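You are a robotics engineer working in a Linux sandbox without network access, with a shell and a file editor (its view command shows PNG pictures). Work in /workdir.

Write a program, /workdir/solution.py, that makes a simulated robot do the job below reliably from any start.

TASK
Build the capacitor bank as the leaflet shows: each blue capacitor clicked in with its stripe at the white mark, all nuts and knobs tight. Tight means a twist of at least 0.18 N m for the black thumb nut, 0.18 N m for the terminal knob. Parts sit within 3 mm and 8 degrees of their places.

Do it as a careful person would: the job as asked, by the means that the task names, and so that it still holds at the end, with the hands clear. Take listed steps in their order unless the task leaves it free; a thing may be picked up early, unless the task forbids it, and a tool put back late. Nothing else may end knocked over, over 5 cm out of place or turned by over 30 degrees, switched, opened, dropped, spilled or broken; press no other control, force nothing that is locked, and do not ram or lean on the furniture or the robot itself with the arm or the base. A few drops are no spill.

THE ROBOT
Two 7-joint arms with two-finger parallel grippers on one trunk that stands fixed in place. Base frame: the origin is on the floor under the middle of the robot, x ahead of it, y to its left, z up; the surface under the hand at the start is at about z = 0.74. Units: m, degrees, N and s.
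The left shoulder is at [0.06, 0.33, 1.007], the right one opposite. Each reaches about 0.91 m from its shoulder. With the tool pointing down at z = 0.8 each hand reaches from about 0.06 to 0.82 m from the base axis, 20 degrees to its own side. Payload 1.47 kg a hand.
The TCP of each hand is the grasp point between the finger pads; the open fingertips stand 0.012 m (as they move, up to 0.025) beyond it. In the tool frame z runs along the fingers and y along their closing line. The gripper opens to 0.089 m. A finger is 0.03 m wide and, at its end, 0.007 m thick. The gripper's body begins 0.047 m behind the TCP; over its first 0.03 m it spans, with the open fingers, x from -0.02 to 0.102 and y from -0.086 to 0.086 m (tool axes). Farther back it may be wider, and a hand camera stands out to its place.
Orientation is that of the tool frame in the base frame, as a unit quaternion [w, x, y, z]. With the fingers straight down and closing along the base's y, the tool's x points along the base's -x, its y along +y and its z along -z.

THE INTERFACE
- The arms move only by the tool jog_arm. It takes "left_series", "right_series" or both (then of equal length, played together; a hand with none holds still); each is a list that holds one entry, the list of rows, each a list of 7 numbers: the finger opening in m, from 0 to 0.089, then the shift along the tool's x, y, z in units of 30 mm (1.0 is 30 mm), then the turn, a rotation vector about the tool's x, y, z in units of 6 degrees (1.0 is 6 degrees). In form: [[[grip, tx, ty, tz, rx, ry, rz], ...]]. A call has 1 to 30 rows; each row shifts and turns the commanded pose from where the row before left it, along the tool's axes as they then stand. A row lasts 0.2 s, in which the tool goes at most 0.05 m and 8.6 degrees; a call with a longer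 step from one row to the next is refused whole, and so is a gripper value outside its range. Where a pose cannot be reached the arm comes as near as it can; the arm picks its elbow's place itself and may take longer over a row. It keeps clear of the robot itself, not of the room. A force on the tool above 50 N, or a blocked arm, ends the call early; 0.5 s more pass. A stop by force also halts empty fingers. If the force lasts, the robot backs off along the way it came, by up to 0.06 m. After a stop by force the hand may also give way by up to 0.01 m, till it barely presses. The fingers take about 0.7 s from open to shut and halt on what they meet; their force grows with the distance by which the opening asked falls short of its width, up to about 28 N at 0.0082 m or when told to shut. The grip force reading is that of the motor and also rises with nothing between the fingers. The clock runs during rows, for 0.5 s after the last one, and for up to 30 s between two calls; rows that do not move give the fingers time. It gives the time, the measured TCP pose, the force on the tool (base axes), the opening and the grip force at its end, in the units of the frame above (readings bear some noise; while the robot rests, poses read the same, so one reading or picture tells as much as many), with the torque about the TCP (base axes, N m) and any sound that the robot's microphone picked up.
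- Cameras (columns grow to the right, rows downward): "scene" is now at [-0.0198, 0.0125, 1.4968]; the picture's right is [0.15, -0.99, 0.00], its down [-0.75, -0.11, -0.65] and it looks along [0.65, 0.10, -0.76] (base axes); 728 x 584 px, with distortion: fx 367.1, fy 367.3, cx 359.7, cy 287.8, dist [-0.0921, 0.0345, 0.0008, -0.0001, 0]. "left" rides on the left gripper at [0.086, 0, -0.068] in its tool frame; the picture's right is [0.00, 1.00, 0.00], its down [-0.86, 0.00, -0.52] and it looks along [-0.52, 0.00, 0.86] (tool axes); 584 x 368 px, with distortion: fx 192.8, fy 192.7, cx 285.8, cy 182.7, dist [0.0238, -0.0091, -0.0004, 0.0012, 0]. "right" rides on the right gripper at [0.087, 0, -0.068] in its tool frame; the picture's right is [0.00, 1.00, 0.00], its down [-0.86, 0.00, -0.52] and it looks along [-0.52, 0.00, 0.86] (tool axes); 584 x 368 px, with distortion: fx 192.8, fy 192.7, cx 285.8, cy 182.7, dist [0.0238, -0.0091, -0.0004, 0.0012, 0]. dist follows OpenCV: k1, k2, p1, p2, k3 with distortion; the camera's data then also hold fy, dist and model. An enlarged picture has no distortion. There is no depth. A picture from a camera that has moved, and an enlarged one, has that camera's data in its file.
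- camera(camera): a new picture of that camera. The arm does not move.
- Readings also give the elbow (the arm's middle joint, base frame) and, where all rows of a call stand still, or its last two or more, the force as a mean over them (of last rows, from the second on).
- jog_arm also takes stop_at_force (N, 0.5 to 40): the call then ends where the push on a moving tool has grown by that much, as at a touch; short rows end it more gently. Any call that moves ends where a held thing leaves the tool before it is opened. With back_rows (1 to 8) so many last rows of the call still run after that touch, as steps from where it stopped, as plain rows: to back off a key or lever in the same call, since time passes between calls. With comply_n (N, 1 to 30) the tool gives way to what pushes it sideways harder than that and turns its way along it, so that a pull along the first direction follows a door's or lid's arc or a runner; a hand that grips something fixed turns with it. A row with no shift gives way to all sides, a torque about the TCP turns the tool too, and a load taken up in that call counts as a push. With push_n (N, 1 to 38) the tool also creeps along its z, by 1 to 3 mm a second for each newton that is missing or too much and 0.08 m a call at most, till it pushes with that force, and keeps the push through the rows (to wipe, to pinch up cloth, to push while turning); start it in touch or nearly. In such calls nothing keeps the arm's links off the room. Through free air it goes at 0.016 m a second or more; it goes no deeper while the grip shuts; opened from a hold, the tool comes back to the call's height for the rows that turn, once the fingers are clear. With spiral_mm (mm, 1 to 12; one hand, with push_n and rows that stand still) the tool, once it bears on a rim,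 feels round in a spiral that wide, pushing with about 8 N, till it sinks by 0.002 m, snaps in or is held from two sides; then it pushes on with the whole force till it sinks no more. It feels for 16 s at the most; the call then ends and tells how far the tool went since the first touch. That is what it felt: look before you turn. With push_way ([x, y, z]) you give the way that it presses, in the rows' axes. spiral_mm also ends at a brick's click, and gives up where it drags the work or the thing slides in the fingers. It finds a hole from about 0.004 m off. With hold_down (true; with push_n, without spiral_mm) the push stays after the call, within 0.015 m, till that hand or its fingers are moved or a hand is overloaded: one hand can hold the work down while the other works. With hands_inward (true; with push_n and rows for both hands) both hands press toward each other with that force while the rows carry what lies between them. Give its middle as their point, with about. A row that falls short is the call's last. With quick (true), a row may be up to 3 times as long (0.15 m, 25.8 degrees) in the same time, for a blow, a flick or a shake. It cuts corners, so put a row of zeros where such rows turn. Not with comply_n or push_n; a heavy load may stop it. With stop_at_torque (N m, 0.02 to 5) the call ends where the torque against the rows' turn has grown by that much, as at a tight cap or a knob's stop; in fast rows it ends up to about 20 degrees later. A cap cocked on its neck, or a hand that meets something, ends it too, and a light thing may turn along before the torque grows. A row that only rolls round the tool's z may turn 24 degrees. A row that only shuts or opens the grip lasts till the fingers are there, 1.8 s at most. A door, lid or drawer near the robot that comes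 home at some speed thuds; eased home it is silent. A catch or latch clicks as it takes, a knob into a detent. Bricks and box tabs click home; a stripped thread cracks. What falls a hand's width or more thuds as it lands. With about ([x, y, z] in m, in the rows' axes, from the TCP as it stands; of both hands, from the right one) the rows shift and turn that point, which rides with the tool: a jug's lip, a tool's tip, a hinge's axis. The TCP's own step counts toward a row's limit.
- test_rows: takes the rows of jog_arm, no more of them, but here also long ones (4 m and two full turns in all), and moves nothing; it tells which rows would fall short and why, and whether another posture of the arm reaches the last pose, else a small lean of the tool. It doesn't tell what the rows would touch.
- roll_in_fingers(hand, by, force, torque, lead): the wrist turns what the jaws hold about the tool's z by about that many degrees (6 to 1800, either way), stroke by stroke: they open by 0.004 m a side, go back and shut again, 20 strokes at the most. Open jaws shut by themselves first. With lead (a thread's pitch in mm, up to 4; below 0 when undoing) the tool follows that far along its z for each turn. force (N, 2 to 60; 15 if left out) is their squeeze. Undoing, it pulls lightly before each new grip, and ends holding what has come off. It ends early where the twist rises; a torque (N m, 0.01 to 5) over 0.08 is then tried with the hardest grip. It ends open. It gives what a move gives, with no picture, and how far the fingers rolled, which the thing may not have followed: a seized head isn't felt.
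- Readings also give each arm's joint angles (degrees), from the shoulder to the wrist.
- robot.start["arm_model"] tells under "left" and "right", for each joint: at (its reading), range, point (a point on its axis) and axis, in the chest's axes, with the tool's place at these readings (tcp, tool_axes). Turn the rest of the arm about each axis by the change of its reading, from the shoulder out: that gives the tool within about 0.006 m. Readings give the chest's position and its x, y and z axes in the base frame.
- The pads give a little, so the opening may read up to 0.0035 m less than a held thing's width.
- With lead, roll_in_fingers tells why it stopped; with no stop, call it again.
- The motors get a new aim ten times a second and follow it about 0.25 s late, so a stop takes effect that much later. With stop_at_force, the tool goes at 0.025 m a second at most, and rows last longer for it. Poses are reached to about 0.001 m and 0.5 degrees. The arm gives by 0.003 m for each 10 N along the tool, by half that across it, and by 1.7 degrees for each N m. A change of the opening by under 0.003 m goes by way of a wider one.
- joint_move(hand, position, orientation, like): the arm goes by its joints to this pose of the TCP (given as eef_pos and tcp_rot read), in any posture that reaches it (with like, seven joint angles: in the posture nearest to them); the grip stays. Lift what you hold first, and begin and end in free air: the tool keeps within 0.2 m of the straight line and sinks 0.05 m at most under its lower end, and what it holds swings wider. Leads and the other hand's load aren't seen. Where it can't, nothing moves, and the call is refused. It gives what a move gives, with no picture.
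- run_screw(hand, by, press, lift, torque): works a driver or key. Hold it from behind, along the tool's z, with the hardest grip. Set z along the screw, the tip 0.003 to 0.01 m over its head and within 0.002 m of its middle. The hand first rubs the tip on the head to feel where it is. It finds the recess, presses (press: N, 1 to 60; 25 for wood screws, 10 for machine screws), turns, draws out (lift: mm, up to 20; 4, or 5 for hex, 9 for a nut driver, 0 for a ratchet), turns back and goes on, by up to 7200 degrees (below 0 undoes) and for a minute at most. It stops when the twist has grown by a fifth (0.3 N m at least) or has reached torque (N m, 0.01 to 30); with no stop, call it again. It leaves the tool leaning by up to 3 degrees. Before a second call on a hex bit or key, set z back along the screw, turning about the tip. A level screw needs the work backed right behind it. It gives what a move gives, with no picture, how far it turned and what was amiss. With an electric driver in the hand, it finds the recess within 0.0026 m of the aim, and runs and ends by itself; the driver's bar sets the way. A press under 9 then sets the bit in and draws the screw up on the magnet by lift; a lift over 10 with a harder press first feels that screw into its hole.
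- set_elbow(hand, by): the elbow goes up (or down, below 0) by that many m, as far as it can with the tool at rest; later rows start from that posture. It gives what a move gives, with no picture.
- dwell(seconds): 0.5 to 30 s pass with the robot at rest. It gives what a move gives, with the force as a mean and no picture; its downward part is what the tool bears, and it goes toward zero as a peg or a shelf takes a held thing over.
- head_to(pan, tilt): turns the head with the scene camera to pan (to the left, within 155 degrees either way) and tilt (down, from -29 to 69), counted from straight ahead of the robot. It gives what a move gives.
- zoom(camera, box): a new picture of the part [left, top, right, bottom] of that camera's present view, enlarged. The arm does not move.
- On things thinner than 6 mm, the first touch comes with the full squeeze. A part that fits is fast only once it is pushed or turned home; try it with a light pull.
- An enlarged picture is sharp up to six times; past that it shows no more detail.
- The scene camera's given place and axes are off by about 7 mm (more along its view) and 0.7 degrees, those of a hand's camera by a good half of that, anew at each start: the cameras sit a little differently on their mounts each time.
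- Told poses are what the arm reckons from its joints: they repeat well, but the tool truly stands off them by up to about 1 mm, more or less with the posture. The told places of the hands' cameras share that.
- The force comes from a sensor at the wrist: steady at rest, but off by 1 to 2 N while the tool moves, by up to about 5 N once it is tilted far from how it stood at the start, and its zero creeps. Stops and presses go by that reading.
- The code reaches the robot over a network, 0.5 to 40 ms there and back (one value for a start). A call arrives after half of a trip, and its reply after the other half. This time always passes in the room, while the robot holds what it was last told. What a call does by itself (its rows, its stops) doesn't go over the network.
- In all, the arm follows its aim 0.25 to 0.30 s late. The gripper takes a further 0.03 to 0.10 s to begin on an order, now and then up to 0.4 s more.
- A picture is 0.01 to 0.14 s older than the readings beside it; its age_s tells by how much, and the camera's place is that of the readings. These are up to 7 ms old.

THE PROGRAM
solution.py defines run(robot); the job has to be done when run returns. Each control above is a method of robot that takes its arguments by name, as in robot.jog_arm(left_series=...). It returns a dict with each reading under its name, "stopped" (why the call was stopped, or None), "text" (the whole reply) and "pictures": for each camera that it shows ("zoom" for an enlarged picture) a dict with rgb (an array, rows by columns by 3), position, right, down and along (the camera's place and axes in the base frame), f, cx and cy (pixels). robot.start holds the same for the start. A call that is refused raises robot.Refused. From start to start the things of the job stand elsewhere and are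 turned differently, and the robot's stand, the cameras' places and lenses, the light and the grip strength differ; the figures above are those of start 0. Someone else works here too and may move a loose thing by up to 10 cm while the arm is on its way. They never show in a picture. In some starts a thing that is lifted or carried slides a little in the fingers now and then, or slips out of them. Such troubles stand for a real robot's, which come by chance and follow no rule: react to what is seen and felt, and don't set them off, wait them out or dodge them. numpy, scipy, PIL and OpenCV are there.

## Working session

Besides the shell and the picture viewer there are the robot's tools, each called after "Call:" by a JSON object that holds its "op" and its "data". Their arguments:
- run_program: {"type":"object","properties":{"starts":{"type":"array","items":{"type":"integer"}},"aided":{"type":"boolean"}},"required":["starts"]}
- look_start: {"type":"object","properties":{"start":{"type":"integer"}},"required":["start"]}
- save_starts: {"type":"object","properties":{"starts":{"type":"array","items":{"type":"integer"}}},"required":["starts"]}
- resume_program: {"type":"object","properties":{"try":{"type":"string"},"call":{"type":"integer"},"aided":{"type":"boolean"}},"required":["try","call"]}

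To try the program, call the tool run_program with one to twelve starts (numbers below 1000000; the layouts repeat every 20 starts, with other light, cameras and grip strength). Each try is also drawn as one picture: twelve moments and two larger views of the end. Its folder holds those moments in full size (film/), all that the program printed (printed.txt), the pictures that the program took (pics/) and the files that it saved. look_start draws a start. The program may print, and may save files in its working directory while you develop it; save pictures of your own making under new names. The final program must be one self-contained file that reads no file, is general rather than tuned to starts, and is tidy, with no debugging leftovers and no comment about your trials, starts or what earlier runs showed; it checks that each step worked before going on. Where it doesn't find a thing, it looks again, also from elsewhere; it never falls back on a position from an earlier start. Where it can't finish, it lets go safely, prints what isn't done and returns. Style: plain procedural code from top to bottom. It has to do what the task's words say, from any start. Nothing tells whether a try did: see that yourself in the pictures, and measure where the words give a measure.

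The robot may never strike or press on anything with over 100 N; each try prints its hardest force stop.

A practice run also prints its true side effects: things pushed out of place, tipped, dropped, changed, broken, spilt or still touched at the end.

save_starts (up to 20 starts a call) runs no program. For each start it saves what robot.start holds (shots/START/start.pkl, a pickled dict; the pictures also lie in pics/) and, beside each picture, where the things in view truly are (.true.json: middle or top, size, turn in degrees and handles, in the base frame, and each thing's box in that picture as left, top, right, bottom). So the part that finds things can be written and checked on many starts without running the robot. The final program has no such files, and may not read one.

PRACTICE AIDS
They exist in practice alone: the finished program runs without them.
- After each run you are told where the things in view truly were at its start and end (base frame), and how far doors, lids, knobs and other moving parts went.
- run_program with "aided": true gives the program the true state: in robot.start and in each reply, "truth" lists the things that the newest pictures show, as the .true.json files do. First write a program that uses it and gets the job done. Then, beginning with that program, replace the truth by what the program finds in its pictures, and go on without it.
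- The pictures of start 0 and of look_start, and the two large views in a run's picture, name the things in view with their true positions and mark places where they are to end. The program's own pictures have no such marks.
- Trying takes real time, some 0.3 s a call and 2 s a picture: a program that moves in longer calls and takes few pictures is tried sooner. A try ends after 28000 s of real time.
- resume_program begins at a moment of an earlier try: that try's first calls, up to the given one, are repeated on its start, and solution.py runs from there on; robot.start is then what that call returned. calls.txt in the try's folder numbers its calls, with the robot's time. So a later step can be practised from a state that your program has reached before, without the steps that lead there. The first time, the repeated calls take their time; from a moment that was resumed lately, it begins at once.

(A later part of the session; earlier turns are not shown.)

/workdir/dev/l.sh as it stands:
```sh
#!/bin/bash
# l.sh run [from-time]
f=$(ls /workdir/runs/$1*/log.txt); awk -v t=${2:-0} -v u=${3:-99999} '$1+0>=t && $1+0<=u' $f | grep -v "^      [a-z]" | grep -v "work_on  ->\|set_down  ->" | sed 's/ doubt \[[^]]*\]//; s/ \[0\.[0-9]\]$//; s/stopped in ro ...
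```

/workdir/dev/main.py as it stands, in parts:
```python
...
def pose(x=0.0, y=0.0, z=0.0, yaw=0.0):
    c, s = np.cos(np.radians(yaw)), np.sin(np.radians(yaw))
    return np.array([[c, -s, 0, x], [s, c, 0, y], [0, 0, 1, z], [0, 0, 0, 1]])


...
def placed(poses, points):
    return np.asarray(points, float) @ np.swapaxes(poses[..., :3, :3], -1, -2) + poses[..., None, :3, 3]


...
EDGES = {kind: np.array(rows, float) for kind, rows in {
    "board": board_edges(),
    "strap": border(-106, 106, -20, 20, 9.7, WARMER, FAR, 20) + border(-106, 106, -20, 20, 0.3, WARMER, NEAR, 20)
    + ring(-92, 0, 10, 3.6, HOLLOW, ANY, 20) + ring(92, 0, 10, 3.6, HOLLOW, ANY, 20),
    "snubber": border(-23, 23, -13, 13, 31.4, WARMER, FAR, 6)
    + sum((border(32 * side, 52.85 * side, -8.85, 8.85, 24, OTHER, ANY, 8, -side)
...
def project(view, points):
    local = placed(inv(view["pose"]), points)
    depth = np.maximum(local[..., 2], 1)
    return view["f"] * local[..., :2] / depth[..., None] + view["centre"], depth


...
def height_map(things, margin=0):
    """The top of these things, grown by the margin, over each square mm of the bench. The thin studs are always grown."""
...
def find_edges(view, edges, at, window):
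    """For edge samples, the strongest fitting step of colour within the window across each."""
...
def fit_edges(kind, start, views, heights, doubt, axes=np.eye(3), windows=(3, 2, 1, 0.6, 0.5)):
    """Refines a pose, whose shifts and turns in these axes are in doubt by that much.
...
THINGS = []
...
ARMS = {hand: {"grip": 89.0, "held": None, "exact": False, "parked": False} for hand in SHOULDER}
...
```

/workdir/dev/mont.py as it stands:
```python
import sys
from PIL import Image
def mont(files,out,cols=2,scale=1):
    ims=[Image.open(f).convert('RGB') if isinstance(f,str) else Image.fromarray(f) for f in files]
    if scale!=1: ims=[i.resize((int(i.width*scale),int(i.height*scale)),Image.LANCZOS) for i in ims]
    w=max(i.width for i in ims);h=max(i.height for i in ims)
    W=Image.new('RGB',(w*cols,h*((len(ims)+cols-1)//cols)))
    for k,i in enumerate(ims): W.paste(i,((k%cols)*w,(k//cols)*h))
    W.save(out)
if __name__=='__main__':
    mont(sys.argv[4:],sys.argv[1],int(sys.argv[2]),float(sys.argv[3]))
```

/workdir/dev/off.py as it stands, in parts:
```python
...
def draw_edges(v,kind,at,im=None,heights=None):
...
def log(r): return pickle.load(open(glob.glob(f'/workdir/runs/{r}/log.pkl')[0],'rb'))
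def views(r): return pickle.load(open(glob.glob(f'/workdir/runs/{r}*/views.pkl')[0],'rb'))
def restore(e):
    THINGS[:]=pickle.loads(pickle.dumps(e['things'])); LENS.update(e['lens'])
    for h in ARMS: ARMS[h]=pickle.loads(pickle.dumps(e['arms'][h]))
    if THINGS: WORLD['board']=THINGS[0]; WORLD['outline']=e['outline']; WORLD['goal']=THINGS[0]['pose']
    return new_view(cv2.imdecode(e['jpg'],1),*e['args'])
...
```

Call:
{"op": "run_program", "data": {"starts": [2,7,10,13,14,15,16,17,19,20], "aided": true}}

```text
start 2: the program ran to its end; ended at 1448 s after 579 calls; force stops 0; side effects: none; picture: runs/033_start2/film.png
truly, at the start (base frame, m): link board middle [0.647, -0.085, 0.781], turned -92.0 degrees; hold-down strap middle [0.46, -0.258, 0.745], turned 104.0 degrees; sleeved bus bar middle [0.504, 0.217, 0.757], turned 140.0 degrees; sleeved bus bar middle [0.521, 0.112, 0.757], turned 83.0 degrees; snubber capacitor middle [0.57, -0.354, 0.757], turned 89.0 degrees; link capacitor middle [0.702, 0.083, 0.765], turned -88.0 degrees; link capacitor middle [0.711, 0.19, 0.765], turned -71.0 degrees; link capacitor middle [0.726, 0.274, 0.765], turned 93.0 degrees; link capacitor middle [0.488, -0.015, 0.765], turned 96.0 degrees; link capacitor middle [0.651, 0.221, 0.765], turned -78.0 degrees; link capacitor middle [0.565, 0.35, 0.765], turned -152.0 degrees; black thumb nut middle [0.671, -0.254, 0.748], turned -60.0 degrees; terminal knob middle [0.744, -0.451, 0.751], turned -144.0 degrees; black thumb nut middle [0.739, -0.257, 0.748], turned -79.0 degrees; terminal knob middle [0.652, -0.34, 0.751], turned -39.0 degrees
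truly, at the end (base frame, m): link board middle [0.628, -0.093, 0.781], turned -92.0 degrees; hold-down strap middle [0.655, -0.093, 0.809], turned 88.0 degrees; sleeved bus bar middle [0.563, -0.018, 0.791], turned 88.0 degrees; sleeved bus bar middle [0.558, -0.163, 0.791], turned -92.0 degrees; snubber capacitor middle [0.561, -0.091, 0.772], turned -92.0 degrees; link capacitor middle [0.683, -0.146, 0.779], turned -92.0 degrees; link capacitor middle [0.685, -0.095, 0.779], turned -92.0 degrees; link capacitor middle [0.687, -0.043, 0.779], turned -92.0 degrees; link capacitor middle [0.621, -0.144, 0.779], turned -91.0 degrees; link capacitor middle [0.623, -0.093, 0.779], turned -92.0 degrees; link capacitor middle [0.625, -0.041, 0.779], turned -92.0 degrees; black thumb nut middle [0.657, -0.002, 0.822], turned 3.0 degrees; terminal knob middle [0.561, -0.047, 0.791], turned -124.0 degrees; black thumb nut middle [0.651, -0.185, 0.822], turned -92.0 degrees; terminal knob middle [0.559, -0.133, 0.791], turned -50.0 degrees
Setback: the fingers did not get the capacitor
Setback: the snubber slipped out
The capacitor bank is built.
sim 1448.2 pics 131

start 7: the program ran to its end; ended at 1164 s after 410 calls; force stops 0; side effects: none; picture: runs/033_start7/film.png
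truly, at the start (base frame, m): link board middle [0.589, 0.055, 0.781], turned -92.0 degrees; hold-down strap middle [0.412, 0.121, 0.745], turned -75.0 degrees; sleeved bus bar middle [0.437, 0.35, 0.757], turned 119.0 degrees; sleeved bus bar middle [0.421, -0.355, 0.757], turned 65.0 degrees; snubber capacitor middle [0.492, -0.153, 0.757], turned 70.0 degrees; link capacitor middle [0.635, 0.237, 0.765], turned -20.0 degrees; link capacitor middle [0.757, 0.358, 0.765], turned 56.0 degrees; link capacitor middle [0.665, 0.363, 0.765], turned 116.0 degrees; link capacitor middle [0.474, 0.267, 0.765], turned -113.0 degrees; link capacitor middle [0.587, 0.321, 0.765], turned -88.0 degrees; link capacitor middle [0.639, 0.453, 0.765], turned -77.0 degrees; black thumb nut middle [0.582, -0.096, 0.748], turned -8.0 degrees; terminal knob middle [0.77, -0.299, 0.751], turned -43.0 degrees; black thumb nut middle [0.582, -0.142, 0.748], turned -2.0 degrees; terminal knob middle [0.589, -0.222, 0.751], turned 17.0 degrees
truly, at the end (base frame, m): link board middle [0.591, 0.054, 0.781], turned -92.0 degrees; hold-down strap middle [0.617, 0.053, 0.809], turned -91.0 degrees; sleeved bus bar middle [0.526, 0.129, 0.791], turned 88.0 degrees; sleeved bus bar middle [0.521, -0.016, 0.791], turned -92.0 degrees; snubber capacitor middle [0.522, 0.056, 0.772], turned -92.0 degrees; link capacitor middle [0.586, 0.054, 0.779], turned -91.0 degrees; link capacitor middle [0.588, 0.106, 0.779], turned -91.0 degrees; link capacitor middle [0.648, 0.052, 0.779], turned -92.0 degrees; link capacitor middle [0.584, 0.002, 0.779], turned -92.0 degrees; link capacitor middle [0.646, 0.0, 0.779], turned -91.0 degrees; link capacitor middle [0.65, 0.104, 0.779], turned -91.0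 degrees; black thumb nut middle [0.62, 0.145, 0.822], turned -1.0 degrees; terminal knob middle [0.524, 0.099, 0.791], turned -47.0 degrees; black thumb nut middle [0.614, -0.039, 0.822], turned -18.0 degrees; terminal knob middle [0.522, 0.013, 0.791], turned 6.0 degrees
Setback: the fingers did not get the capacitor
Setback: the capacitor slipped out
The capacitor bank is built.
sim 1164.3 pics 110

start 10: the program ran to its end; ended at 1143 s after 385 calls; force stops 0; side effects: none; picture: runs/033_start10/film.png
truly, at the start (base frame, m): link board middle [0.521, 0.07, 0.781], turned -87.0 degrees; hold-down strap middle [0.337, 0.063, 0.745], turned -91.0 degrees; sleeved bus bar middle [0.685, 0.464, 0.757], turned -19.0 degrees; sleeved bus bar middle [0.612, -0.229, 0.757], turned 78.0 degrees; snubber capacitor middle [0.393, -0.274, 0.757], turned 151.0 degrees; link capacitor middle [0.618, 0.242, 0.765], turned -81.0 degrees; link capacitor middle [0.728, 0.277, 0.765], turned 158.0 degrees; link capacitor middle [0.633, 0.381, 0.765], turned 82.0 degrees; link capacitor middle [0.371, 0.26, 0.765], turned -166.0 degrees; link capacitor middle [0.556, 0.288, 0.765], turned -26.0 degrees; link capacitor middle [0.414, 0.428, 0.765], turned -106.0 degrees; black thumb nut middle [0.419, -0.107, 0.748], turned -123.0 degrees; terminal knob middle [0.553, -0.273, 0.751], turned 35.0 degrees; black thumb nut middle [0.559, -0.147, 0.748], turned 61.0 degrees; terminal knob middle [0.445, -0.413, 0.751], turned -2.0 degrees
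truly, at the end (base frame, m): link board middle [0.51, 0.083, 0.781], turned -89.0 degrees; hold-down strap middle [0.535, 0.084, 0.809], turned -89.0 degrees; sleeved bus bar middle [0.441, 0.154, 0.791], turned 91.0 degrees; sleeved bus bar middle [0.443, 0.01, 0.791], turned -89.0 degrees; snubber capacitor middle [0.442, 0.082, 0.772], turned -89.0 degrees; link capacitor middle [0.506, 0.031, 0.779], turned -89.0 degrees; link capacitor middle [0.567, 0.084, 0.779], turned -88.0 degrees; link capacitor middle [0.566, 0.136, 0.779], turned -87.0 degrees; link capacitor middle [0.505, 0.083, 0.779], turned -89.0 degrees; link capacitor middle [0.568, 0.032, 0.779], turned -89.0 degrees; link capacitor middle [0.504, 0.135, 0.779], turned -90.0 degrees; black thumb nut middle [0.534, 0.176, 0.822], turned -118.0 degrees; terminal knob middle [0.441, 0.125, 0.791], turned 33.0 degrees; black thumb nut middle [0.538, -0.008, 0.822], turned 37.0 degrees; terminal knob middle [0.443, 0.039, 0.791], turned 38.0 degrees
The capacitor bank is built.
sim 1142.5 pics 108

start 13: the program ran to its end; ended at 1278 s after 476 calls; force stops 0; side effects: none; picture: runs/033_start13/film.png
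truly, at the start (base frame, m): link board middle [0.628, 0.108, 0.781], turned -88.0 degrees; hold-down strap middle [0.441, 0.108, 0.745], turned -84.0 degrees; sleeved bus bar middle [0.462, 0.289, 0.757], turned -93.0 degrees; sleeved bus bar middle [0.552, -0.14, 0.757], turned 65.0 degrees; snubber capacitor middle [0.637, -0.058, 0.757], turned 166.0 degrees; link capacitor middle [0.675, 0.304, 0.765], turned -82.0 degrees; link capacitor middle [0.797, 0.322, 0.765], turned -164.0 degrees; link capacitor middle [0.606, 0.487, 0.765], turned 113.0 degrees; link capacitor middle [0.606, 0.264, 0.765], turned -168.0 degrees; link capacitor middle [0.522, 0.276, 0.765], turned -77.0 degrees; link capacitor middle [0.587, 0.346, 0.765], turned 17.0 degrees; black thumb nut middle [0.774, -0.126, 0.748], turned -117.0 degrees; terminal knob middle [0.673, -0.273, 0.751], turned 7.0 degrees; black thumb nut middle [0.625, -0.14, 0.748], turned 35.0 degrees; terminal knob middle [0.631, -0.192, 0.751], turned 119.0 degrees
truly, at the end (base frame, m): link board middle [0.615, 0.095, 0.781], turned -86.0 degrees; hold-down strap middle [0.642, 0.096, 0.809], turned -86.0 degrees; sleeved bus bar middle [0.542, 0.162, 0.791], turned 94.0 degrees; sleeved bus bar middle [0.553, 0.017, 0.791], turned -86.0 degrees; snubber capacitor middle [0.547, 0.09, 0.772], turned -86.0 degrees; link capacitor middle [0.61, 0.095, 0.779], turned -86.0 degrees; link capacitor middle [0.669, 0.151, 0.779], turned -86.0 degrees; link capacitor middle [0.607, 0.147, 0.779], turned -87.0 degrees; link capacitor middle [0.676, 0.047, 0.779], turned -86.0 degrees; link capacitor middle [0.614, 0.043, 0.779], turned -86.0 degrees; link capacitor middle [0.672, 0.099, 0.779], turned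 -86.0 degrees; black thumb nut middle [0.648, 0.005, 0.822], turned -163.0 degrees; terminal knob middle [0.545, 0.133, 0.791], turned 21.0 degrees; black thumb nut middle [0.635, 0.189, 0.822], turned 52.0 degrees; terminal knob middle [0.551, 0.047, 0.791], turned 95.0 degrees
The capacitor bank is built.
sim 1277.7 pics 120

start 14: the program ran to its end; ended at 1153 s after 427 calls; force stops 0; side effects: none; picture: runs/033_start14/film.png
truly, at the start (base frame, m): link board middle [0.406, 0.172, 0.781], turned 92.0 degrees; hold-down strap middle [0.258, 0.105, 0.745], turned -88.0 degrees; sleeved bus bar middle [0.342, 0.466, 0.757], turned -171.0 degrees; sleeved bus bar middle [0.295, -0.112, 0.757], turned -10.0 degrees; snubber capacitor middle [0.462, -0.041, 0.757], turned 120.0 degrees; link capacitor middle [0.437, 0.415, 0.765], turned 120.0 degrees; link capacitor middle [0.712, 0.429, 0.765], turned 13.0 degrees; link capacitor middle [0.627, 0.548, 0.765], turned 53.0 degrees; link capacitor middle [0.315, 0.332, 0.765], turned -85.0 degrees; link capacitor middle [0.422, 0.489, 0.765], turned 161.0 degrees; link capacitor middle [0.551, 0.514, 0.765], turned 63.0 degrees; black thumb nut middle [0.539, 0.016, 0.748], turned 101.0 degrees; terminal knob middle [0.454, -0.259, 0.751], turned -120.0 degrees; black thumb nut middle [0.441, -0.176, 0.748], turned 46.0 degrees; terminal knob middle [0.375, -0.057, 0.751], turned -121.0 degrees; leaflet middle [0.693, 0.145, 0.873], turned -97.0 degrees
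truly, at the end (base frame, m): link board middle [0.405, 0.171, 0.781], turned 91.0 degrees; hold-down strap middle [0.38, 0.171, 0.809], turned -89.0 degrees; sleeved bus bar middle [0.475, 0.1, 0.791], turned -89.0 degrees; sleeved bus bar middle [0.472, 0.246, 0.791], turned 91.0 degrees; snubber capacitor middle [0.473, 0.174, 0.772], turned 91.0 degrees; link capacitor middle [0.412, 0.12, 0.779], turned 91.0 degrees; link capacitor middle [0.409, 0.224, 0.779], turned 91.0 degrees; link capacitor middle [0.347, 0.222, 0.779], turned 91.0 degrees; link capacitor middle [0.35, 0.118, 0.779], turned 91.0 degrees; link capacitor middle [0.348, 0.17, 0.779], turned 91.0 degrees; link capacitor middle [0.41, 0.172, 0.779], turned 92.0 degrees; black thumb nut middle [0.382, 0.079, 0.822], turned 72.0 degrees; terminal knob middle [0.474, 0.13, 0.791], turned -97.0 degrees; black thumb nut middle [0.377, 0.263, 0.822], turned 44.0 degrees; terminal knob middle [0.472, 0.216, 0.791], turned -121.0 degrees; bay fan middle [0.405, -0.918, 0.78], turned 86.0 degrees
Setback: a finger met something by the capacitor
The capacitor bank is built.
sim 1153.0 pics 110

start 15: the program ran to its end; ended at 1193 s after 421 calls; force stops 0; side effects: none; picture: runs/033_start15/film.png
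truly, at the start (base frame, m): link board middle [0.583, 0.055, 0.781], turned -90.0 degrees; hold-down strap middle [0.412, -0.033, 0.745], turned -101.0 degrees; sleeved bus bar middle [0.449, 0.362, 0.757], turned -103.0 degrees; sleeved bus bar middle [0.477, -0.23, 0.757], turned -8.0 degrees; snubber capacitor middle [0.541, -0.137, 0.757], turned -70.0 degrees; link capacitor middle [0.673, 0.272, 0.765], turned -101.0 degrees; link capacitor middle [0.627, 0.366, 0.765], turned 148.0 degrees; link capacitor middle [0.693, 0.517, 0.765], turned -32.0 degrees; link capacitor middle [0.462, 0.237, 0.765], turned -93.0 degrees; link capacitor middle [0.525, 0.313, 0.765], turned -39.0 degrees; link capacitor middle [0.591, 0.281, 0.765], turned -158.0 degrees; black thumb nut middle [0.733, -0.129, 0.748], turned 135.0 degrees; terminal knob middle [0.631, -0.285, 0.751], turned -57.0 degrees; black thumb nut middle [0.755, -0.222, 0.748], turned -43.0 degrees; terminal knob middle [0.61, -0.231, 0.751], turned 158.0 degrees
truly, at the end (base frame, m): link board middle [0.579, 0.056, 0.781], turned -92.0 degrees; hold-down strap middle [0.605, 0.056, 0.809], turned -91.0 degrees; sleeved bus bar middle [0.514, 0.13, 0.791], turned 89.0 degrees; sleeved bus bar middle [0.509, -0.014, 0.791], turned -92.0 degrees; snubber capacitor middle [0.512, 0.058, 0.772], turned -92.0 degrees; link capacitor middle [0.634, 0.002, 0.779], turned -92.0 degrees; link capacitor middle [0.576, 0.108, 0.779], turned -92.0 degrees; link capacitor middle [0.638, 0.106, 0.779], turned -92.0 degrees; link capacitor middle [0.572, 0.004, 0.779], turned -92.0 degrees; link capacitor middle [0.574, 0.056, 0.779], turned -92.0 degrees; link capacitor middle [0.636, 0.054, 0.779],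 turned -91.0 degrees; black thumb nut middle [0.608, 0.147, 0.822], turned 111.0 degrees; terminal knob middle [0.513, 0.101, 0.791], turned -56.0 degrees; black thumb nut middle [0.602, -0.037, 0.822], turned -55.0 degrees; terminal knob middle [0.51, 0.015, 0.791], turned 147.0 degrees
The capacitor bank is built.
sim 1192.9 pics 110

start 16: the program ran to its end; ended at 1416 s after 551 calls; force stops 0; side effects: none; picture: runs/033_start16/film.png
truly, at the start (base frame, m): link board middle [0.718, -0.073, 0.781], turned 109.0 degrees; hold-down strap middle [0.535, 0.115, 0.745], turned 96.0 degrees; sleeved bus bar middle [0.546, 0.295, 0.757], turned -168.0 degrees; sleeved bus bar middle [0.543, -0.369, 0.757], turned -54.0 degrees; snubber capacitor middle [0.739, -0.274, 0.757], turned -142.0 degrees; link capacitor middle [0.652, 0.192, 0.765], turned -78.0 degrees; link capacitor middle [0.765, 0.252, 0.765], turned -61.0 degrees; link capacitor middle [0.902, 0.317, 0.765], turned -178.0 degrees; link capacitor middle [0.713, 0.123, 0.765], turned -153.0 degrees; link capacitor middle [0.765, 0.323, 0.765], turned -43.0 degrees; link capacitor middle [0.671, 0.38, 0.765], turned 43.0 degrees; black thumb nut middle [0.836, -0.261, 0.748], turned -63.0 degrees; terminal knob middle [0.655, -0.496, 0.751], turned -157.0 degrees; black thumb nut middle [0.87, -0.327, 0.748], turned -176.0 degrees; terminal knob middle [0.665, -0.361, 0.751], turned 129.0 degrees
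truly, at the end (base frame, m): link board middle [0.631, -0.102, 0.781], turned 110.0 degrees; hold-down strap middle [0.607, -0.111, 0.809], turned 110.0 degrees; sleeved bus bar middle [0.72, -0.148, 0.791], turned -71.0 degrees; sleeved bus bar middle [0.672, -0.01, 0.791], turned 109.0 degrees; snubber capacitor middle [0.695, -0.079, 0.772], turned 109.0 degrees; link capacitor middle [0.653, -0.149, 0.779], turned 110.0 degrees; link capacitor middle [0.56, -0.072, 0.779], turned 110.0 degrees; link capacitor middle [0.619, -0.051, 0.779], turned 111.0 degrees; link capacitor middle [0.595, -0.17, 0.779], turned 110.0 degrees; link capacitor middle [0.636, -0.1, 0.779], turned 110.0 degrees; link capacitor middle [0.578, -0.121, 0.779], turned 111.0 degrees; black thumb nut middle [0.638, -0.197, 0.822], turned -69.0 degrees; terminal knob middle [0.71, -0.12, 0.791], turned -155.0 degrees; black thumb nut middle [0.576, -0.024, 0.822], turned -172.0 degrees; terminal knob middle [0.681, -0.039, 0.791], turned 106.0 degrees
Setback: the capacitor sits badly in the fingers
The capacitor bank is built.
sim 1415.9 pics 126

start 17: the program ran to its end; ended at 1330 s after 508 calls; force stops 0; side effects: none; picture: runs/033_start17/film.png
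truly, at the start (base frame, m): link board middle [0.601, -0.021, 0.781], turned -95.0 degrees; hold-down strap middle [0.45, 0.047, 0.745], turned -87.0 degrees; sleeved bus bar middle [0.531, 0.279, 0.757], turned 114.0 degrees; sleeved bus bar middle [0.547, -0.367, 0.757], turned 10.0 degrees; snubber capacitor middle [0.585, -0.238, 0.757], turned -127.0 degrees; link capacitor middle [0.667, 0.158, 0.765], turned -105.0 degrees; link capacitor middle [0.683, 0.285, 0.765], turned -126.0 degrees; link capacitor middle [0.658, 0.453, 0.765], turned 83.0 degrees; link capacitor middle [0.579, 0.176, 0.765], turned -81.0 degrees; link capacitor middle [0.599, 0.266, 0.765], turned -83.0 degrees; link capacitor middle [0.615, 0.333, 0.765], turned 39.0 degrees; black thumb nut middle [0.772, -0.187, 0.748], turned -94.0 degrees; terminal knob middle [0.741, -0.294, 0.751], turned 25.0 degrees; black thumb nut middle [0.842, -0.207, 0.748], turned -114.0 degrees; terminal knob middle [0.666, -0.32, 0.751], turned 164.0 degrees
truly, at the end (base frame, m): link board middle [0.557, -0.019, 0.781], turned -97.0 degrees; hold-down strap middle [0.583, -0.023, 0.809], turned -97.0 degrees; sleeved bus bar middle [0.498, 0.061, 0.791], turned 83.0 degrees; sleeved bus bar middle [0.481, -0.083, 0.791], turned -97.0 degrees; snubber capacitor middle [0.489, -0.011, 0.772], turned -97.0 degrees; link capacitor middle [0.608, -0.077, 0.779], turned -96.0 degrees; link capacitor middle [0.614, -0.026, 0.779], turned -97.0 degrees; link capacitor middle [0.62, 0.026, 0.779], turned -97.0 degrees; link capacitor middle [0.546, -0.07, 0.779], turned -97.0 degrees; link capacitor middle [0.552, -0.018, 0.779], turned -96.0 degrees; link capacitor middle [0.558, 0.033, 0.779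], turned -97.0 degrees; black thumb nut middle [0.594, 0.069, 0.822], turned -110.0 degrees; terminal knob middle [0.495, 0.032, 0.791], turned 24.0 degrees; black thumb nut middle [0.572, -0.113, 0.822], turned -170.0 degrees; terminal knob middle [0.484, -0.054, 0.791], turned 160.0 degrees
Setback: the strap sits badly in the fingers
Setback: the strap sits badly in the fingers
The capacitor bank is built.
sim 1329.5 pics 130

start 19: the program ran to its end; ended at 1263 s after 479 calls; force stops 0; side effects: none; picture: runs/033_start19/film.png
truly, at the start (base frame, m): link board middle [0.709, -0.109, 0.781], turned -94.0 degrees; hold-down strap middle [0.485, -0.307, 0.745], turned -94.0 degrees; sleeved bus bar middle [0.508, -0.052, 0.757], turned -48.0 degrees; sleeved bus bar middle [0.564, -0.308, 0.757], turned 92.0 degrees; snubber capacitor middle [0.678, -0.369, 0.757], turned -87.0 degrees; link capacitor middle [0.695, 0.077, 0.765], turned -174.0 degrees; link capacitor middle [0.775, 0.207, 0.765], turned 74.0 degrees; link capacitor middle [0.811, 0.315, 0.765], turned 43.0 degrees; link capacitor middle [0.75, 0.074, 0.765], turned 14.0 degrees; link capacitor middle [0.518, 0.081, 0.765], turned 147.0 degrees; link capacitor middle [0.548, 0.197, 0.765], turned 116.0 degrees; black thumb nut middle [0.748, -0.298, 0.748], turned 72.0 degrees; terminal knob middle [0.702, -0.516, 0.751], turned 155.0 degrees; black thumb nut middle [0.747, -0.355, 0.748], turned 90.0 degrees; terminal knob middle [0.56, -0.425, 0.751], turned 176.0 degrees
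truly, at the end (base frame, m): link board middle [0.65, -0.146, 0.781], turned -94.0 degrees; hold-down strap middle [0.676, -0.147, 0.809], turned -94.0 degrees; sleeved bus bar middle [0.586, -0.069, 0.791], turned 86.0 degrees; sleeved bus bar middle [0.576, -0.214, 0.791], turned -94.0 degrees; snubber capacitor middle [0.581, -0.142, 0.772], turned -94.0 degrees; link capacitor middle [0.703, -0.202, 0.779], turned -94.0 degrees; link capacitor middle [0.648, -0.094, 0.779], turned -94.0 degrees; link capacitor middle [0.71, -0.098, 0.779], turned -94.0 degrees; link capacitor middle [0.706, -0.15, 0.779], turned -94.0 degrees; link capacitor middle [0.641, -0.198, 0.779], turned -95.0 degrees; link capacitor middle [0.645, -0.146, 0.779], turned -94.0 degrees; black thumb nut middle [0.682, -0.056, 0.822], turned 62.0 degrees; terminal knob middle [0.585, -0.099, 0.791], turned 178.0 degrees; black thumb nut middle [0.669, -0.24, 0.822], turned 82.0 degrees; terminal knob middle [0.579, -0.184, 0.791], turned 170.0 degrees
The capacitor bank is built.
sim 1262.7 pics 115

start 20: the program ran to its end; ended at 1223 s after 451 calls; force stops 0; side effects: none; picture: runs/033_start20/film.png
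truly, at the start (base frame, m): link board middle [0.617, 0.078, 0.781], turned -99.0 degrees; hold-down strap middle [0.45, 0.026, 0.745], turned -84.0 degrees; sleeved bus bar middle [0.478, 0.437, 0.757], turned -96.0 degrees; sleeved bus bar middle [0.475, -0.252, 0.757], turned 122.0 degrees; snubber capacitor middle [0.606, -0.188, 0.757], turned 96.0 degrees; link capacitor middle [0.671, 0.321, 0.765], turned -4.0 degrees; link capacitor middle [0.812, 0.374, 0.765], turned 93.0 degrees; link capacitor middle [0.76, 0.284, 0.765], turned 41.0 degrees; link capacitor middle [0.625, 0.254, 0.765], turned 129.0 degrees; link capacitor middle [0.528, 0.252, 0.765], turned 26.0 degrees; link capacitor middle [0.539, 0.344, 0.765], turned 57.0 degrees; black thumb nut middle [0.72, -0.095, 0.748], turned 118.0 degrees; terminal knob middle [0.813, -0.309, 0.751], turned -155.0 degrees; black thumb nut middle [0.767, -0.259, 0.748], turned 112.0 degrees; terminal knob middle [0.627, -0.293, 0.751], turned 136.0 degrees
truly, at the end (base frame, m): link board middle [0.617, 0.078, 0.781], turned -99.0 degrees; hold-down strap middle [0.643, 0.073, 0.809], turned -99.0 degrees; sleeved bus bar middle [0.561, 0.16, 0.791], turned 82.0 degrees; sleeved bus bar middle [0.538, 0.017, 0.791], turned -99.0 degrees; snubber capacitor middle [0.549, 0.089, 0.772], turned -99.0 degrees; link capacitor middle [0.612, 0.079, 0.779], turned -99.0 degrees; link capacitor middle [0.681, 0.12, 0.779], turned -99.0 degrees; link capacitor middle [0.62, 0.13, 0.779], turned -99.0 degrees; link capacitor middle [0.665, 0.017, 0.779], turned -99.0 degrees; link capacitor middle [0.604, 0.027, 0.779], turned -99.0 degrees; link capacitor middle [0.673, 0.069, 0.779], turned -99.0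 degrees; black thumb nut middle [0.657, 0.165, 0.822], turned 95.0 degrees; terminal knob middle [0.557, 0.131, 0.791], turned -156.0 degrees; black thumb nut middle [0.628, -0.017, 0.822], turned 91.0 degrees; terminal knob middle [0.543, 0.046, 0.791], turned 144.0 degrees
The capacitor bank is built.
sim 1223.2 pics 112
```

```bash
cd /workdir/dev; cat /workdir/runs/03[13]*/log.txt | grep roll_in | sed 's/.*w=[0-9.]* //; s/[0-9.]\+/N/g' | sort | uniq -c; grep -h roll_in /workdir/runs/033_start14/log.txt | cut -c1-260 | head -6; for s in 14 16 17; do echo == $s; ./l.sh 033_start$s | grep -v "joint_move\|sight_board" | grep -B7 -A8 SETBACK | cut -c1-190; done
```

```text
    111  {'fingers rolled': N, 'strokes': N}
     55 the twist at the wrist rose to the torque asked for {'fingers rolled': N, 'strokes': N}
  393.8 # 61    roll_in_fingers {'by': 1800} at (382.7,78.3,105.0|171.5,179.4) F=[-0.4, 0.1, -0.5] w=38.4  {'fingers rolled': 930.0, 'strokes': 6}
  456.5 # 62    roll_in_fingers {'by': 1800} at (382.8,78.1,101.6|171.4,179.7) F=[-0.6, -0.2, -0.7] w=38.4  {'fingers rolled': 900.0, 'strokes': 6}
  493.1 # 63    roll_in_fingers {'by': 1800} at (382.7,77.9,100.8|-123.9,179.7) F=[-0.1, 0.1, -0.2] w=38.1 the twist at the wrist rose to the torque asked for {'fingers rolled': 310.0, 'strokes': 4}
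  579.1 # 69    roll_in_fingers {'by': 1800} at (377.0,263.5,103.0|151.4,179.2) F=[-0.8, 0.7, -0.4] w=38.1  {'fingers rolled': 1090.0, 'strokes': 7}
  639.5 # 70    roll_in_fingers {'by': 1800} at (376.1,262.5,102.2|150.7,179.5) F=[-0.6, 0.5, -0.7] w=38.1  {'fingers rolled': 900.0, 'strokes': 6}
  674.4 # 71    roll_in_fingers {'by': 1800} at (376.6,262.5,102.4|-1.4,179.9) F=[-0.4, 0.7, -0.3] w=38.4 the twist at the wrist rose to the torque asked for {'fingers rolled': 206.0, 'strokes': 4}
== 14
  219.3 # 38 put_in left (52,58,14|0,0) -> None under 13.9
  225.0 # 40 measure_seated left capacitor(346.8,221.5,14|91.9,0) -> [-1.2, -0.11, 1.25, -0.03, 0.38, -1.0] best 0.54
  225.0 # 40 > work_on capacitor (52,-4,14|0,0)
  229.0 # 42 inspect left capacitor(711.5,429,0|12.2,0) None -> True  TRUTH d=[-0.5, -0, 0.1] dyaw=-0.8 tilt=0 share 0.44
  229.0 # 42 > shift capacitor(711.5,429,0|12.2,0) (52,-4,14|0,0)
  229.0 # 42 arm_agrees left [(711.5,429,94.3|57.2,180),(711.5,429,34.3|57.2,180),(700,450,94.3|80,180),(700,450,34.3|80,180)] -> True 
  241.7 # 42    jog F5 at (712.6,428.9,64.9|57.4,179.7) F=[-0.1, 0.3, 0.4] w=50.7 touch
  241.7 # 42 SETBACK a finger met something by the capacitor
  244.4 # 42 > work_on capacitor (52,-4,14|0,0)
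  246.0 # 43 recheck lost capacitor(711.5,429,0|12.2,0)
  246.0 # 43 discover 1 capacitor(757.9,404.2,0|-3.7,0) TRUTH d=[-0.1, 0.1, 0.0] dyaw=-4.7 tilt=0
  246.0 # 43 inspect left capacitor(711.5,429,0|12.2,0) None -> False  TRUTH d=[-46.5, 25, 0.1] dyaw=11.2 tilt=0 share 0.47
  246.0 # 43 > work_on capacitor (52,-4,14|0,0)
  248.2 # 45 inspect left capacitor(758.3,403.7,0|0.4,0) None -> True  TRUTH d=[0.3, -0.4, 0.1] dyaw=-0.6 tilt=0 share 0.67
  248.2 # 45 > shift capacitor(758.3,403.7,0|0.4,0) (52,-4,14|0,0)
  248.2 # 45 arm_agrees left [(757.8,405.4,94.2|105.4,170),(757.8,405.4,34.2|105.4,170),(700,450,94.2|60,170),(700,450,34.2|60,170)] -> True 
== 16
  285.8 # 36    jog_arm {'push_n': 3} at (724.7,225.1,34.1|-0.2,170.2) F=[-0.5, 0.4, 3.2] w=34.7 
  288.6 # 36 shift  -> None  [1.3]
  288.6 # 36 > work_on capacitor (52,58,14|0,0)
  294.0 # 38 inspect left capacitor(727.6,225.8,0|-61,0) 119.83 -> True  TRUTH d=[0.5, 0.8, 0.1] dyaw=0.0 tilt=0 share 0.57
  300.9 # 38    jog F5 at (727.2,225.7,36.8|119.2,179.7) F=[0, 0.7, 0.7] w=48.8 
  302.1 # 38 take left capacitor(727.6,225.8,0|-61,0) (0,0,36.3|180,180) 35 14 -> None w=34.7
  312.5 # 39 measure_held left 2 -> False [0.1, 0, 37, 0.1, -0.1, -179.9]best 0.22 TRUTH d=[-0.8, 2.7, 21.7] dyaw=3.5 tilt=1
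  314.4 # 39 SETBACK the capacitor sits badly in the fingers
  314.4 # 39 > set_down left (625,100,37|-50.5,179.9)
  318.4 # 39    jog F3 at (625.1,99.9,58.4|-50.6,179.8) F=[0.1, 0.5, 1.1] w=34.7 touch
  320.6 # 39    jog_arm {'push_n': 3} at (625.2,99.8,58.4|-50.6,179.8) F=[-0.6, 0.9, 3.2] w=34.7 
  323.8 # 39 > work_on capacitor (52,58,14|0,0)
  325.2 # 41 inspect left capacitor(626,97.3,0|125.1,0) -50.66 -> True  TRUTH d=[0, 0.3, 0.1] dyaw=-0.9 tilt=0 share 0.50
  330.3 # 41    jog F5 at (626.1,97.6,36.2|-54.9,179.8) F=[0, 0.8, 1.0] w=48.8 
  331.5 # 41 take left capacitor(626,97.3,0|125.1,0) (0,0,36.3|180,180) 35 14 -> None w=34.7
  334.3 # 42 measure_held left 2 -> True [-1, -0.3, 36.4, -0.7, -0.2, 179.0]best 0.83 TRUTH d=[-0.5, 0.9, -0.2] dyaw=-0.6 tilt=0
== 17
  297.7 # 48 put_in left (-52,58,14|0,0) -> None under 14.5
  303.7 # 50 measure_seated left capacitor(624.6,25.3,14|-94.6,0) -> [0.38, -0.32, 0.99, 0.29, -0.29, 1.0] best 0.49
  303.7 # 50 > work_on strap (0,27,64|0,0)
  306.6 # 52 inspect left strap(474.9,265.2,0|100.5,0) -79.41 -> True  TRUTH d=[-1.1, 0.2, 0.0] dyaw=-179.5 tilt=0 share 0.38
  310.2 # 52    jog F5 at (475.4,265,25.9|-79.4,179.9) F=[0.2, -0.2, 0.2] w=54.1 
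  311.7 # 52 take left strap(474.9,265.2,0|100.5,0) (0,0,25.9|180,180) 40 14 -> None w=40.0
  315.1 # 53 measure_held left 2 -> False [-0.2, -0, 26.1, 0.1, 0.1, -180.0]best 0.31 TRUTH d=[0.3, -0, -0.3] dyaw=-179.6 tilt=0
  316.2 # 53 SETBACK the strap sits badly in the fingers
  316.2 # 53 > set_down left (525,175,26.1|5.4,179.9)
  321.8 # 53    jog F3 at (525.4,175.3,26.6|5,179.7) F=[0.2, -0.2, -1.3] w=40.0 
  324.0 # 53    jog_arm {'push_n': 3} at (525.5,175.1,26.1|5,179.9) F=[0.9, -0.2, 0.4] w=40.0 
  326.1 # 53    jog_arm {'push_n': 3} at (525,175.3,26.1|5.5,179.9) F=[0, -0.3, -0.9] w=40.0 
  328.3 # 53    jog_arm {'push_n': 3} at (525.4,175.5,25.7|5.5,179.8) F=[0.9, -0.3, -0.1] w=40.0 
  331.1 # 53 > work_on strap (0,27,64|0,0)
  332.4 # 55 inspect left strap(525.7,174.2,0|-174.3,0) 5.50 -> True  TRUTH d=[0.7, -0.8, 0.0] dyaw=-179.3 tilt=0 share 0.56
  336.2 # 55    jog F5 at (525.6,173.9,25.5|5.4,179.8) F=[0.3, -0.4, -0.2] w=54.3 
  337.7 # 55 take left strap(525.7,174.2,0|-174.3,0) (0,0,25.9|180,180) 40 14 -> None w=40.0
  343.0 # 56 measure_held left 2 -> False [0.2, -0, 26.6, -0, 0, 179.9]best 0.32 TRUTH d=[-0.1, 0.3, -0.1] dyaw=-179.8 tilt=0
  344.0 # 56 SETBACK the strap sits badly in the fingers
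  344.0 # 56 > set_down left (525,175,26.6|5.3,180)
  350.2 # 56    jog F3 at (524.9,175.5,26.5|5.5,180) F=[0.2, -0.1, -1.2] w=40.0 
  352.4 # 56    jog_arm {'push_n': 3} at (525.4,175.2,26.4|5.5,179.8) F=[-0.5, 0.1, 2.1] w=40.0 
  355.6 # 56 > work_on strap (0,27,64|0,0)
  356.8 # 58 inspect left strap(525.4,174.4,0|-174.3,0) 5.64 -> True  TRUTH d=[0.4, -0.6, 0.0] dyaw=-179.3 tilt=0 share 0.43
  362.1 # 58    jog F5 at (525.9,174.4,25.9|5.5,180) F=[0.3, 0.1, 0.1] w=54.3 
  363.8 # 58 take left strap(525.4,174.4,0|-174.3,0) (0,0,25.9|180,180) 40 14 -> None w=40.0
  369.1 # 59 measure_held left 2 -> True [-0.6, -1, 26.5, -0.5, 0.1, -179.6]best 0.46 TRUTH d=[-1.2, 1, 0.5] dyaw=179.9 tilt=0
```

```bash
cd /workdir/dev; cat > t_.py <<'E'
from off import *
V=views('033_start17'); ims=[]
for i in (52,53,56,59):
    v=restore(V[i-1]); e=V[i-1]; h='left'
    if i==52: at=[t for t in THINGS if t['kind']=='strap'][0]['pose']; at=fit_edges('strap',at,[v],height_map([]),(3,3,.01,.01,.01,3),windows=(7,3,2,1,.6,.6))[0]
    else:
        v['open'][:]=1; at=e['told'][h]@e['arms'][h]['held']['grasp']
        at,s,_=fit_edges('strap',at,[v],height_map([]),np.array([1.5,1,3,.2,1.5,1.5]),e['told'][h][:3,:3],(2,1,.6,.6)); print(s)
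    ims.append(draw_edges(v,'strap',at))
mont(ims,'../pics/a.png',2,1.0)
E
python3 t_.py; grep -h "measure_held" /workdir/runs/03[13]*/log.txt | head -0; for r in /workdir/runs/03[13]*; do echo -n "$(basename $r) "; awk '/ take /{k=$0; sub(/.* take (left|right) /,"",k); sub(/\(.*/,"",k)} /measure_held/{b=$0; sub(/.*best /,"",b); sub(/ .*/,"",b); if(!(k in m)||b<m[k])m[k]=b} END{for(k in m)printf "%s=%s ",k,m[k]; print ""}' $r/log.txt; done
```

```text
0.29
0.27
0.41
031_start12 red knob=0.72 snubber=0.70 nut=0.80 capacitor=0.66 blue knob=0.69 strap=0.70 blue bar=0.64 red bar=0.69 
031_start5 red knob=0.75 snubber=0.66 nut=0.83 capacitor=0.66 blue knob=0.65 strap=0.57 blue bar=0.54 red bar=0.72 
031_start6 red knob=0.74 snubber=0.59 nut=0.78 capacitor=0.69 blue knob=0.69 strap=0.73 blue bar=0.64 red bar=0.53 
031_start9 red knob=0.67 snubber=0.70 nut=0.80 capacitor=0.75 strap=0.72 blue bar=0.75 red bar=0.61 
033_start10 red knob=0.67 snubber=0.63 nut=0.79 capacitor=0.81 blue knob=0.64 strap=0.79 blue bar=0.75 red bar=0.79 
033_start13 red knob=0.72 snubber=0.64 nut=0.76 capacitor=0.75 blue knob=0.65 strap=0.72 blue bar=0.68 red bar=0.71 
033_start14 red knob=0.76 snubber=0.60 nut=0.78 capacitor=0.61 blue knob=0.68 strap=0.68 blue bar=0.55 red bar=0.64 
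033_start15 red knob=0.72 snubber=0.63 nut=0.74 capacitor=0.73 blue knob=0.67 strap=0.37 blue bar=0.53 red bar=0.75 
033_start16 red knob=0.67 snubber=0.64 nut=0.76 capacitor=0.22 blue knob=0.68 strap=0.76 blue bar=0.54 red bar=0.69 
033_start17 red knob=0.71 snubber=0.61 nut=0.84 capacitor=0.68 blue knob=0.58 strap=0.31 blue bar=0.49 red bar=0.61 
033_start19 red knob=0.68 snubber=0.72 nut=0.76 capacitor=0.76 blue knob=0.68 strap=0.81 blue bar=0.74 red bar=0.71 
033_start2 red knob=0.75 snubber=0.74 nut=0.83 capacitor=0.62 blue knob=0.72 strap=0.75 blue bar=0.66 red bar=0.60 
033_start20 red knob=0.74 snubber=0.73 nut=0.78 capacitor=0.76 blue knob=0.64 strap=0.77 blue bar=0.75 red bar=0.74 
033_start7 red knob=0.65 snubber=0.76 nut=0.82 capacitor=0.77 blue knob=0.65 strap=0.77 blue bar=0.76 red bar=0.70 
```

View /workdir/pics/a.png

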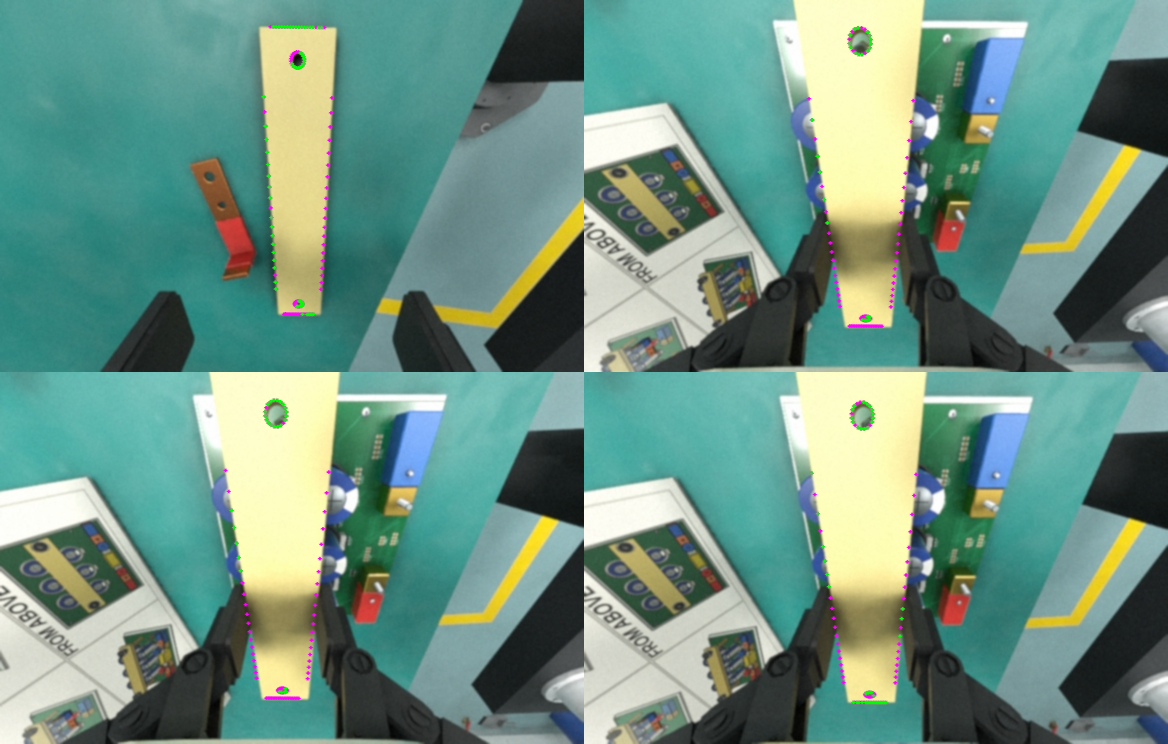

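```bash
cd /workdir/dev; cat > t_.py <<'E'
from off import *
import os
for r in sorted(glob.glob('/workdir/runs/03[13]*')):
    V=views(os.path.basename(r)+'/../'+os.path.basename(r))
    for e in V:
        hs=[h for h in ARMS if e['arms'][h]['held'] and e['arms'][h]['held']['kind']=='strap']
        if e['tag']=='measure_held' and hs:
            h=hs[0]; v=restore(e); v['open'][:]=1; at=e['told'][h]@e['arms'][h]['held']['grasp']
            at,s,_=fit_edges('strap',at,[v],height_map([]),np.array([1.5,1,3,.2,1.5,1.5]),e['told'][h][:3,:3],(2,1,.6,.6))
            E=EDGES['strap']; out=[]
            for W in ((1,0,-1),(0,0,0),(1,0,0),(0.5,0.5,0)):
              for sel in ((E[:,9]==-1)&(E[:,4]==1),(E[:,9]==-1)&(E[:,4]==-1)):
                F=E[sel].copy(); F[:,6:9]=W
                p,t,a=find_edges(v,F,at,1.2); u,d=project(v,placed(at,p)); out.append(np.median(((t-u)*a).sum(1)))
            print(os.path.basename(r),f"{s:.2f}",np.round(np.reshape(out,(-1,2)).mean(1),2),'px/mm',round(v['f']/d.mean(),2), v['rgb'][60,290].round()); break
E
python3 t_.py
```

```text
031_start12 0.71 [ 0.05 -0.06 -0.04 -0.08] px/mm 1.67 [255. 252. 191.]
031_start5 0.73 [0.11 0.03 0.04 0.01] px/mm 1.82 [77. 92. 58.]
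031_start6 0.73 [ 0.12 -0.    0.02  0.04] px/mm 1.81 [187. 172. 106.]
031_start9 0.65 [ 0.03 -0.19 -0.11 -0.16] px/mm 1.75 [137. 128.  85.]
033_start10 0.64 [ 0.02 -0.05 -0.06 -0.1 ] px/mm 1.74 [255. 255. 191.]
033_start13 0.66 [ 0.05 -0.05 -0.01 -0.03] px/mm 1.71 [59. 60. 49.]
033_start14 0.62 [0.28 0.13 0.19 0.1 ] px/mm 1.88 [87. 94. 74.]
033_start15 0.62 [ 0.1  -0.05 -0.02 -0.04] px/mm 1.88 [164. 158. 102.]
033_start16 0.77 [ 0.01 -0.11 -0.09 -0.12] px/mm 1.79 [229. 241. 183.]
033_start17 0.29 [ nan 0.29 0.24 0.31] px/mm 2.33 [255. 255. 193.]
033_start19 0.69 [ 0.01 -0.06 -0.03 -0.07] px/mm 1.76 [73. 83. 40.]
033_start2 0.75 [ 0.07 -0.06 -0.05 -0.06] px/mm 1.77 [242. 232. 167.]
033_start20 0.75 [ 0.07 -0.06 -0.05 -0.06] px/mm 1.77 [242. 232. 167.]
033_start7 0.76 [ 0.02 -0.08 -0.06 -0.07] px/mm 1.77 [255. 255. 194.]
numpy/_core/fromnumeric.py:3860: RuntimeWarning: Mean of empty slice.
  return _methods._mean(a, axis=axis, dtype=dtype,
numpy/_core/_methods.py:144: RuntimeWarning: invalid value encountered in scalar divide
  ret = ret.dtype.type(ret / rcount)
```

```bash
cd /workdir/dev; sed -i "s|def views(r): return pickle.load(open(glob.glob(f'/workdir/runs/{r}\*/views.pkl')\[0\],'rb'))|def views(r): return pickle.load(open(sorted(glob.glob(f'/workdir/runs/{r}*/views.pkl'),key=len)[0],'rb'))|" off.py; cat > t_.py <<'E'
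from off import *
import os
E0=EDGES['strap'].copy(); E1=E0.copy(); E1[E1[:,9]!=0,6:9]=0
for r in sorted(glob.glob('/workdir/runs/03[13]*')):
    V=views(os.path.basename(r)); out=[]
    for i,e in enumerate(V):
        hs=[h for h in ARMS if e['arms'][h]['held'] and e['arms'][h]['held']['kind']=='strap']
        st=[t for t in e['things'] if t['kind']=='strap']
        res=[]
        for E in (E0,E1):
            EDGES['strap']=E
            if e['tag']=='measure_held' and hs:
                h=hs[0]; v=restore(e); v['open'][:]=1; at=e['told'][h]@e['arms'][h]['held']['grasp']
                res.append(max((fit_edges('strap',pose(z=-z)@at,[v],height_map([]),np.array([1.5,1,3,.2,1.5,1.5]),e['told'][h][:3,:3],(2,1,.6,.6)) for z in (0,3,6,9,12)),key=lambda f:f[1])); tag='H'
            elif e['tag']=='measure_seated' and st and 'seat' in st[0] and not st[0].get('done'):
                v=restore(e); res.append(fit_edges('strap',st[0]['pose'],[v],height_map([]),(1.5,1.5,2,2,2,2),windows=(3,2,1,.6,.6))); tag='S'
            elif e['tag']=='inspect' and st and i+1<len(V) and V[i+1]['tag']=='measure_held' and not any(t['kind']=='strap' for t in V[i+1]['things']):
                v=restore(e); res.append(fit_edges('strap',st[0]['pose'],[v],height_map([]),(3,3,.01,.01,.01,3),windows=(7,3,2,1,.6,.6))); tag='I'
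        if res: out.append(f"{tag} {res[0][1]:.2f}>{res[1][1]:.2f} d{norm(placed(res[0][0],[(92,0,0),(-92,0,0)])-placed(res[1][0],[(92,0,0),(-92,0,0)]),axis=1).max():.1f}")
    print(os.path.basename(r),' | '.join(out))
E
python3 t_.py
```

```text
031_start12 I 0.50>0.68 d0.3 | H 0.71>0.86 d0.4 | S 0.62>0.74 d1.1
031_start5 I 0.44>0.68 d0.3 | H 0.73>0.82 d0.4 | H 0.57>0.72 d0.2 | S 0.57>0.78 d0.8
031_start6 I 0.67>0.70 d0.1 | H 0.73>0.84 d0.4 | S 0.69>0.74 d0.4
031_start9 I 0.59>0.75 d0.3 | H 0.65>0.81 d0.4 | S 0.70>0.73 d1.3
033_start10 I 0.85>0.94 d0.1 | H 0.65>0.88 d0.6 | S 0.79>0.82 d1.3
033_start13 I 0.60>0.82 d0.1 | H 0.68>0.86 d0.5 | S 0.69>0.72 d1.7
033_start14 I 0.53>0.84 d0.1 | H 0.62>0.66 d0.3 | S 0.70>0.73 d1.2
033_start15 I 0.62>0.92 d0.6 | H 0.62>0.84 d0.7 | H 0.67>0.70 d1.1 | H 0.47>0.76 d1.5 | H 0.66>0.71 d0.8 | S 0.63>0.78 d1.7
033_start16 I 0.58>0.91 d0.3 | H 0.77>0.81 d0.4 | S 0.67>0.82 d1.4
033_start17 I 0.50>0.71 d1.0 | H 0.29>0.45 d0.8 | I 0.57>0.60 d0.8 | H 0.27>0.52 d0.8 | I 0.52>0.75 d0.3 | H 0.41>0.61 d0.8 | S 0.50>0.67 d0.2
033_start19 I 0.74>0.83 d0.1 | H 0.73>0.82 d0.3 | S 0.78>0.90 d0.9
033_start2 I 0.42>0.82 d0.4 | H 0.76>0.82 d0.5 | S 0.73>0.79 d1.2
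033_start20 I 0.77>0.88 d0.1 | H 0.75>0.89 d0.4 | S 0.73>0.80 d1.3
033_start7 I 0.78>0.88 d0.1 | H 0.76>0.83 d0.5 | S 0.79>0.85 d1.9
```

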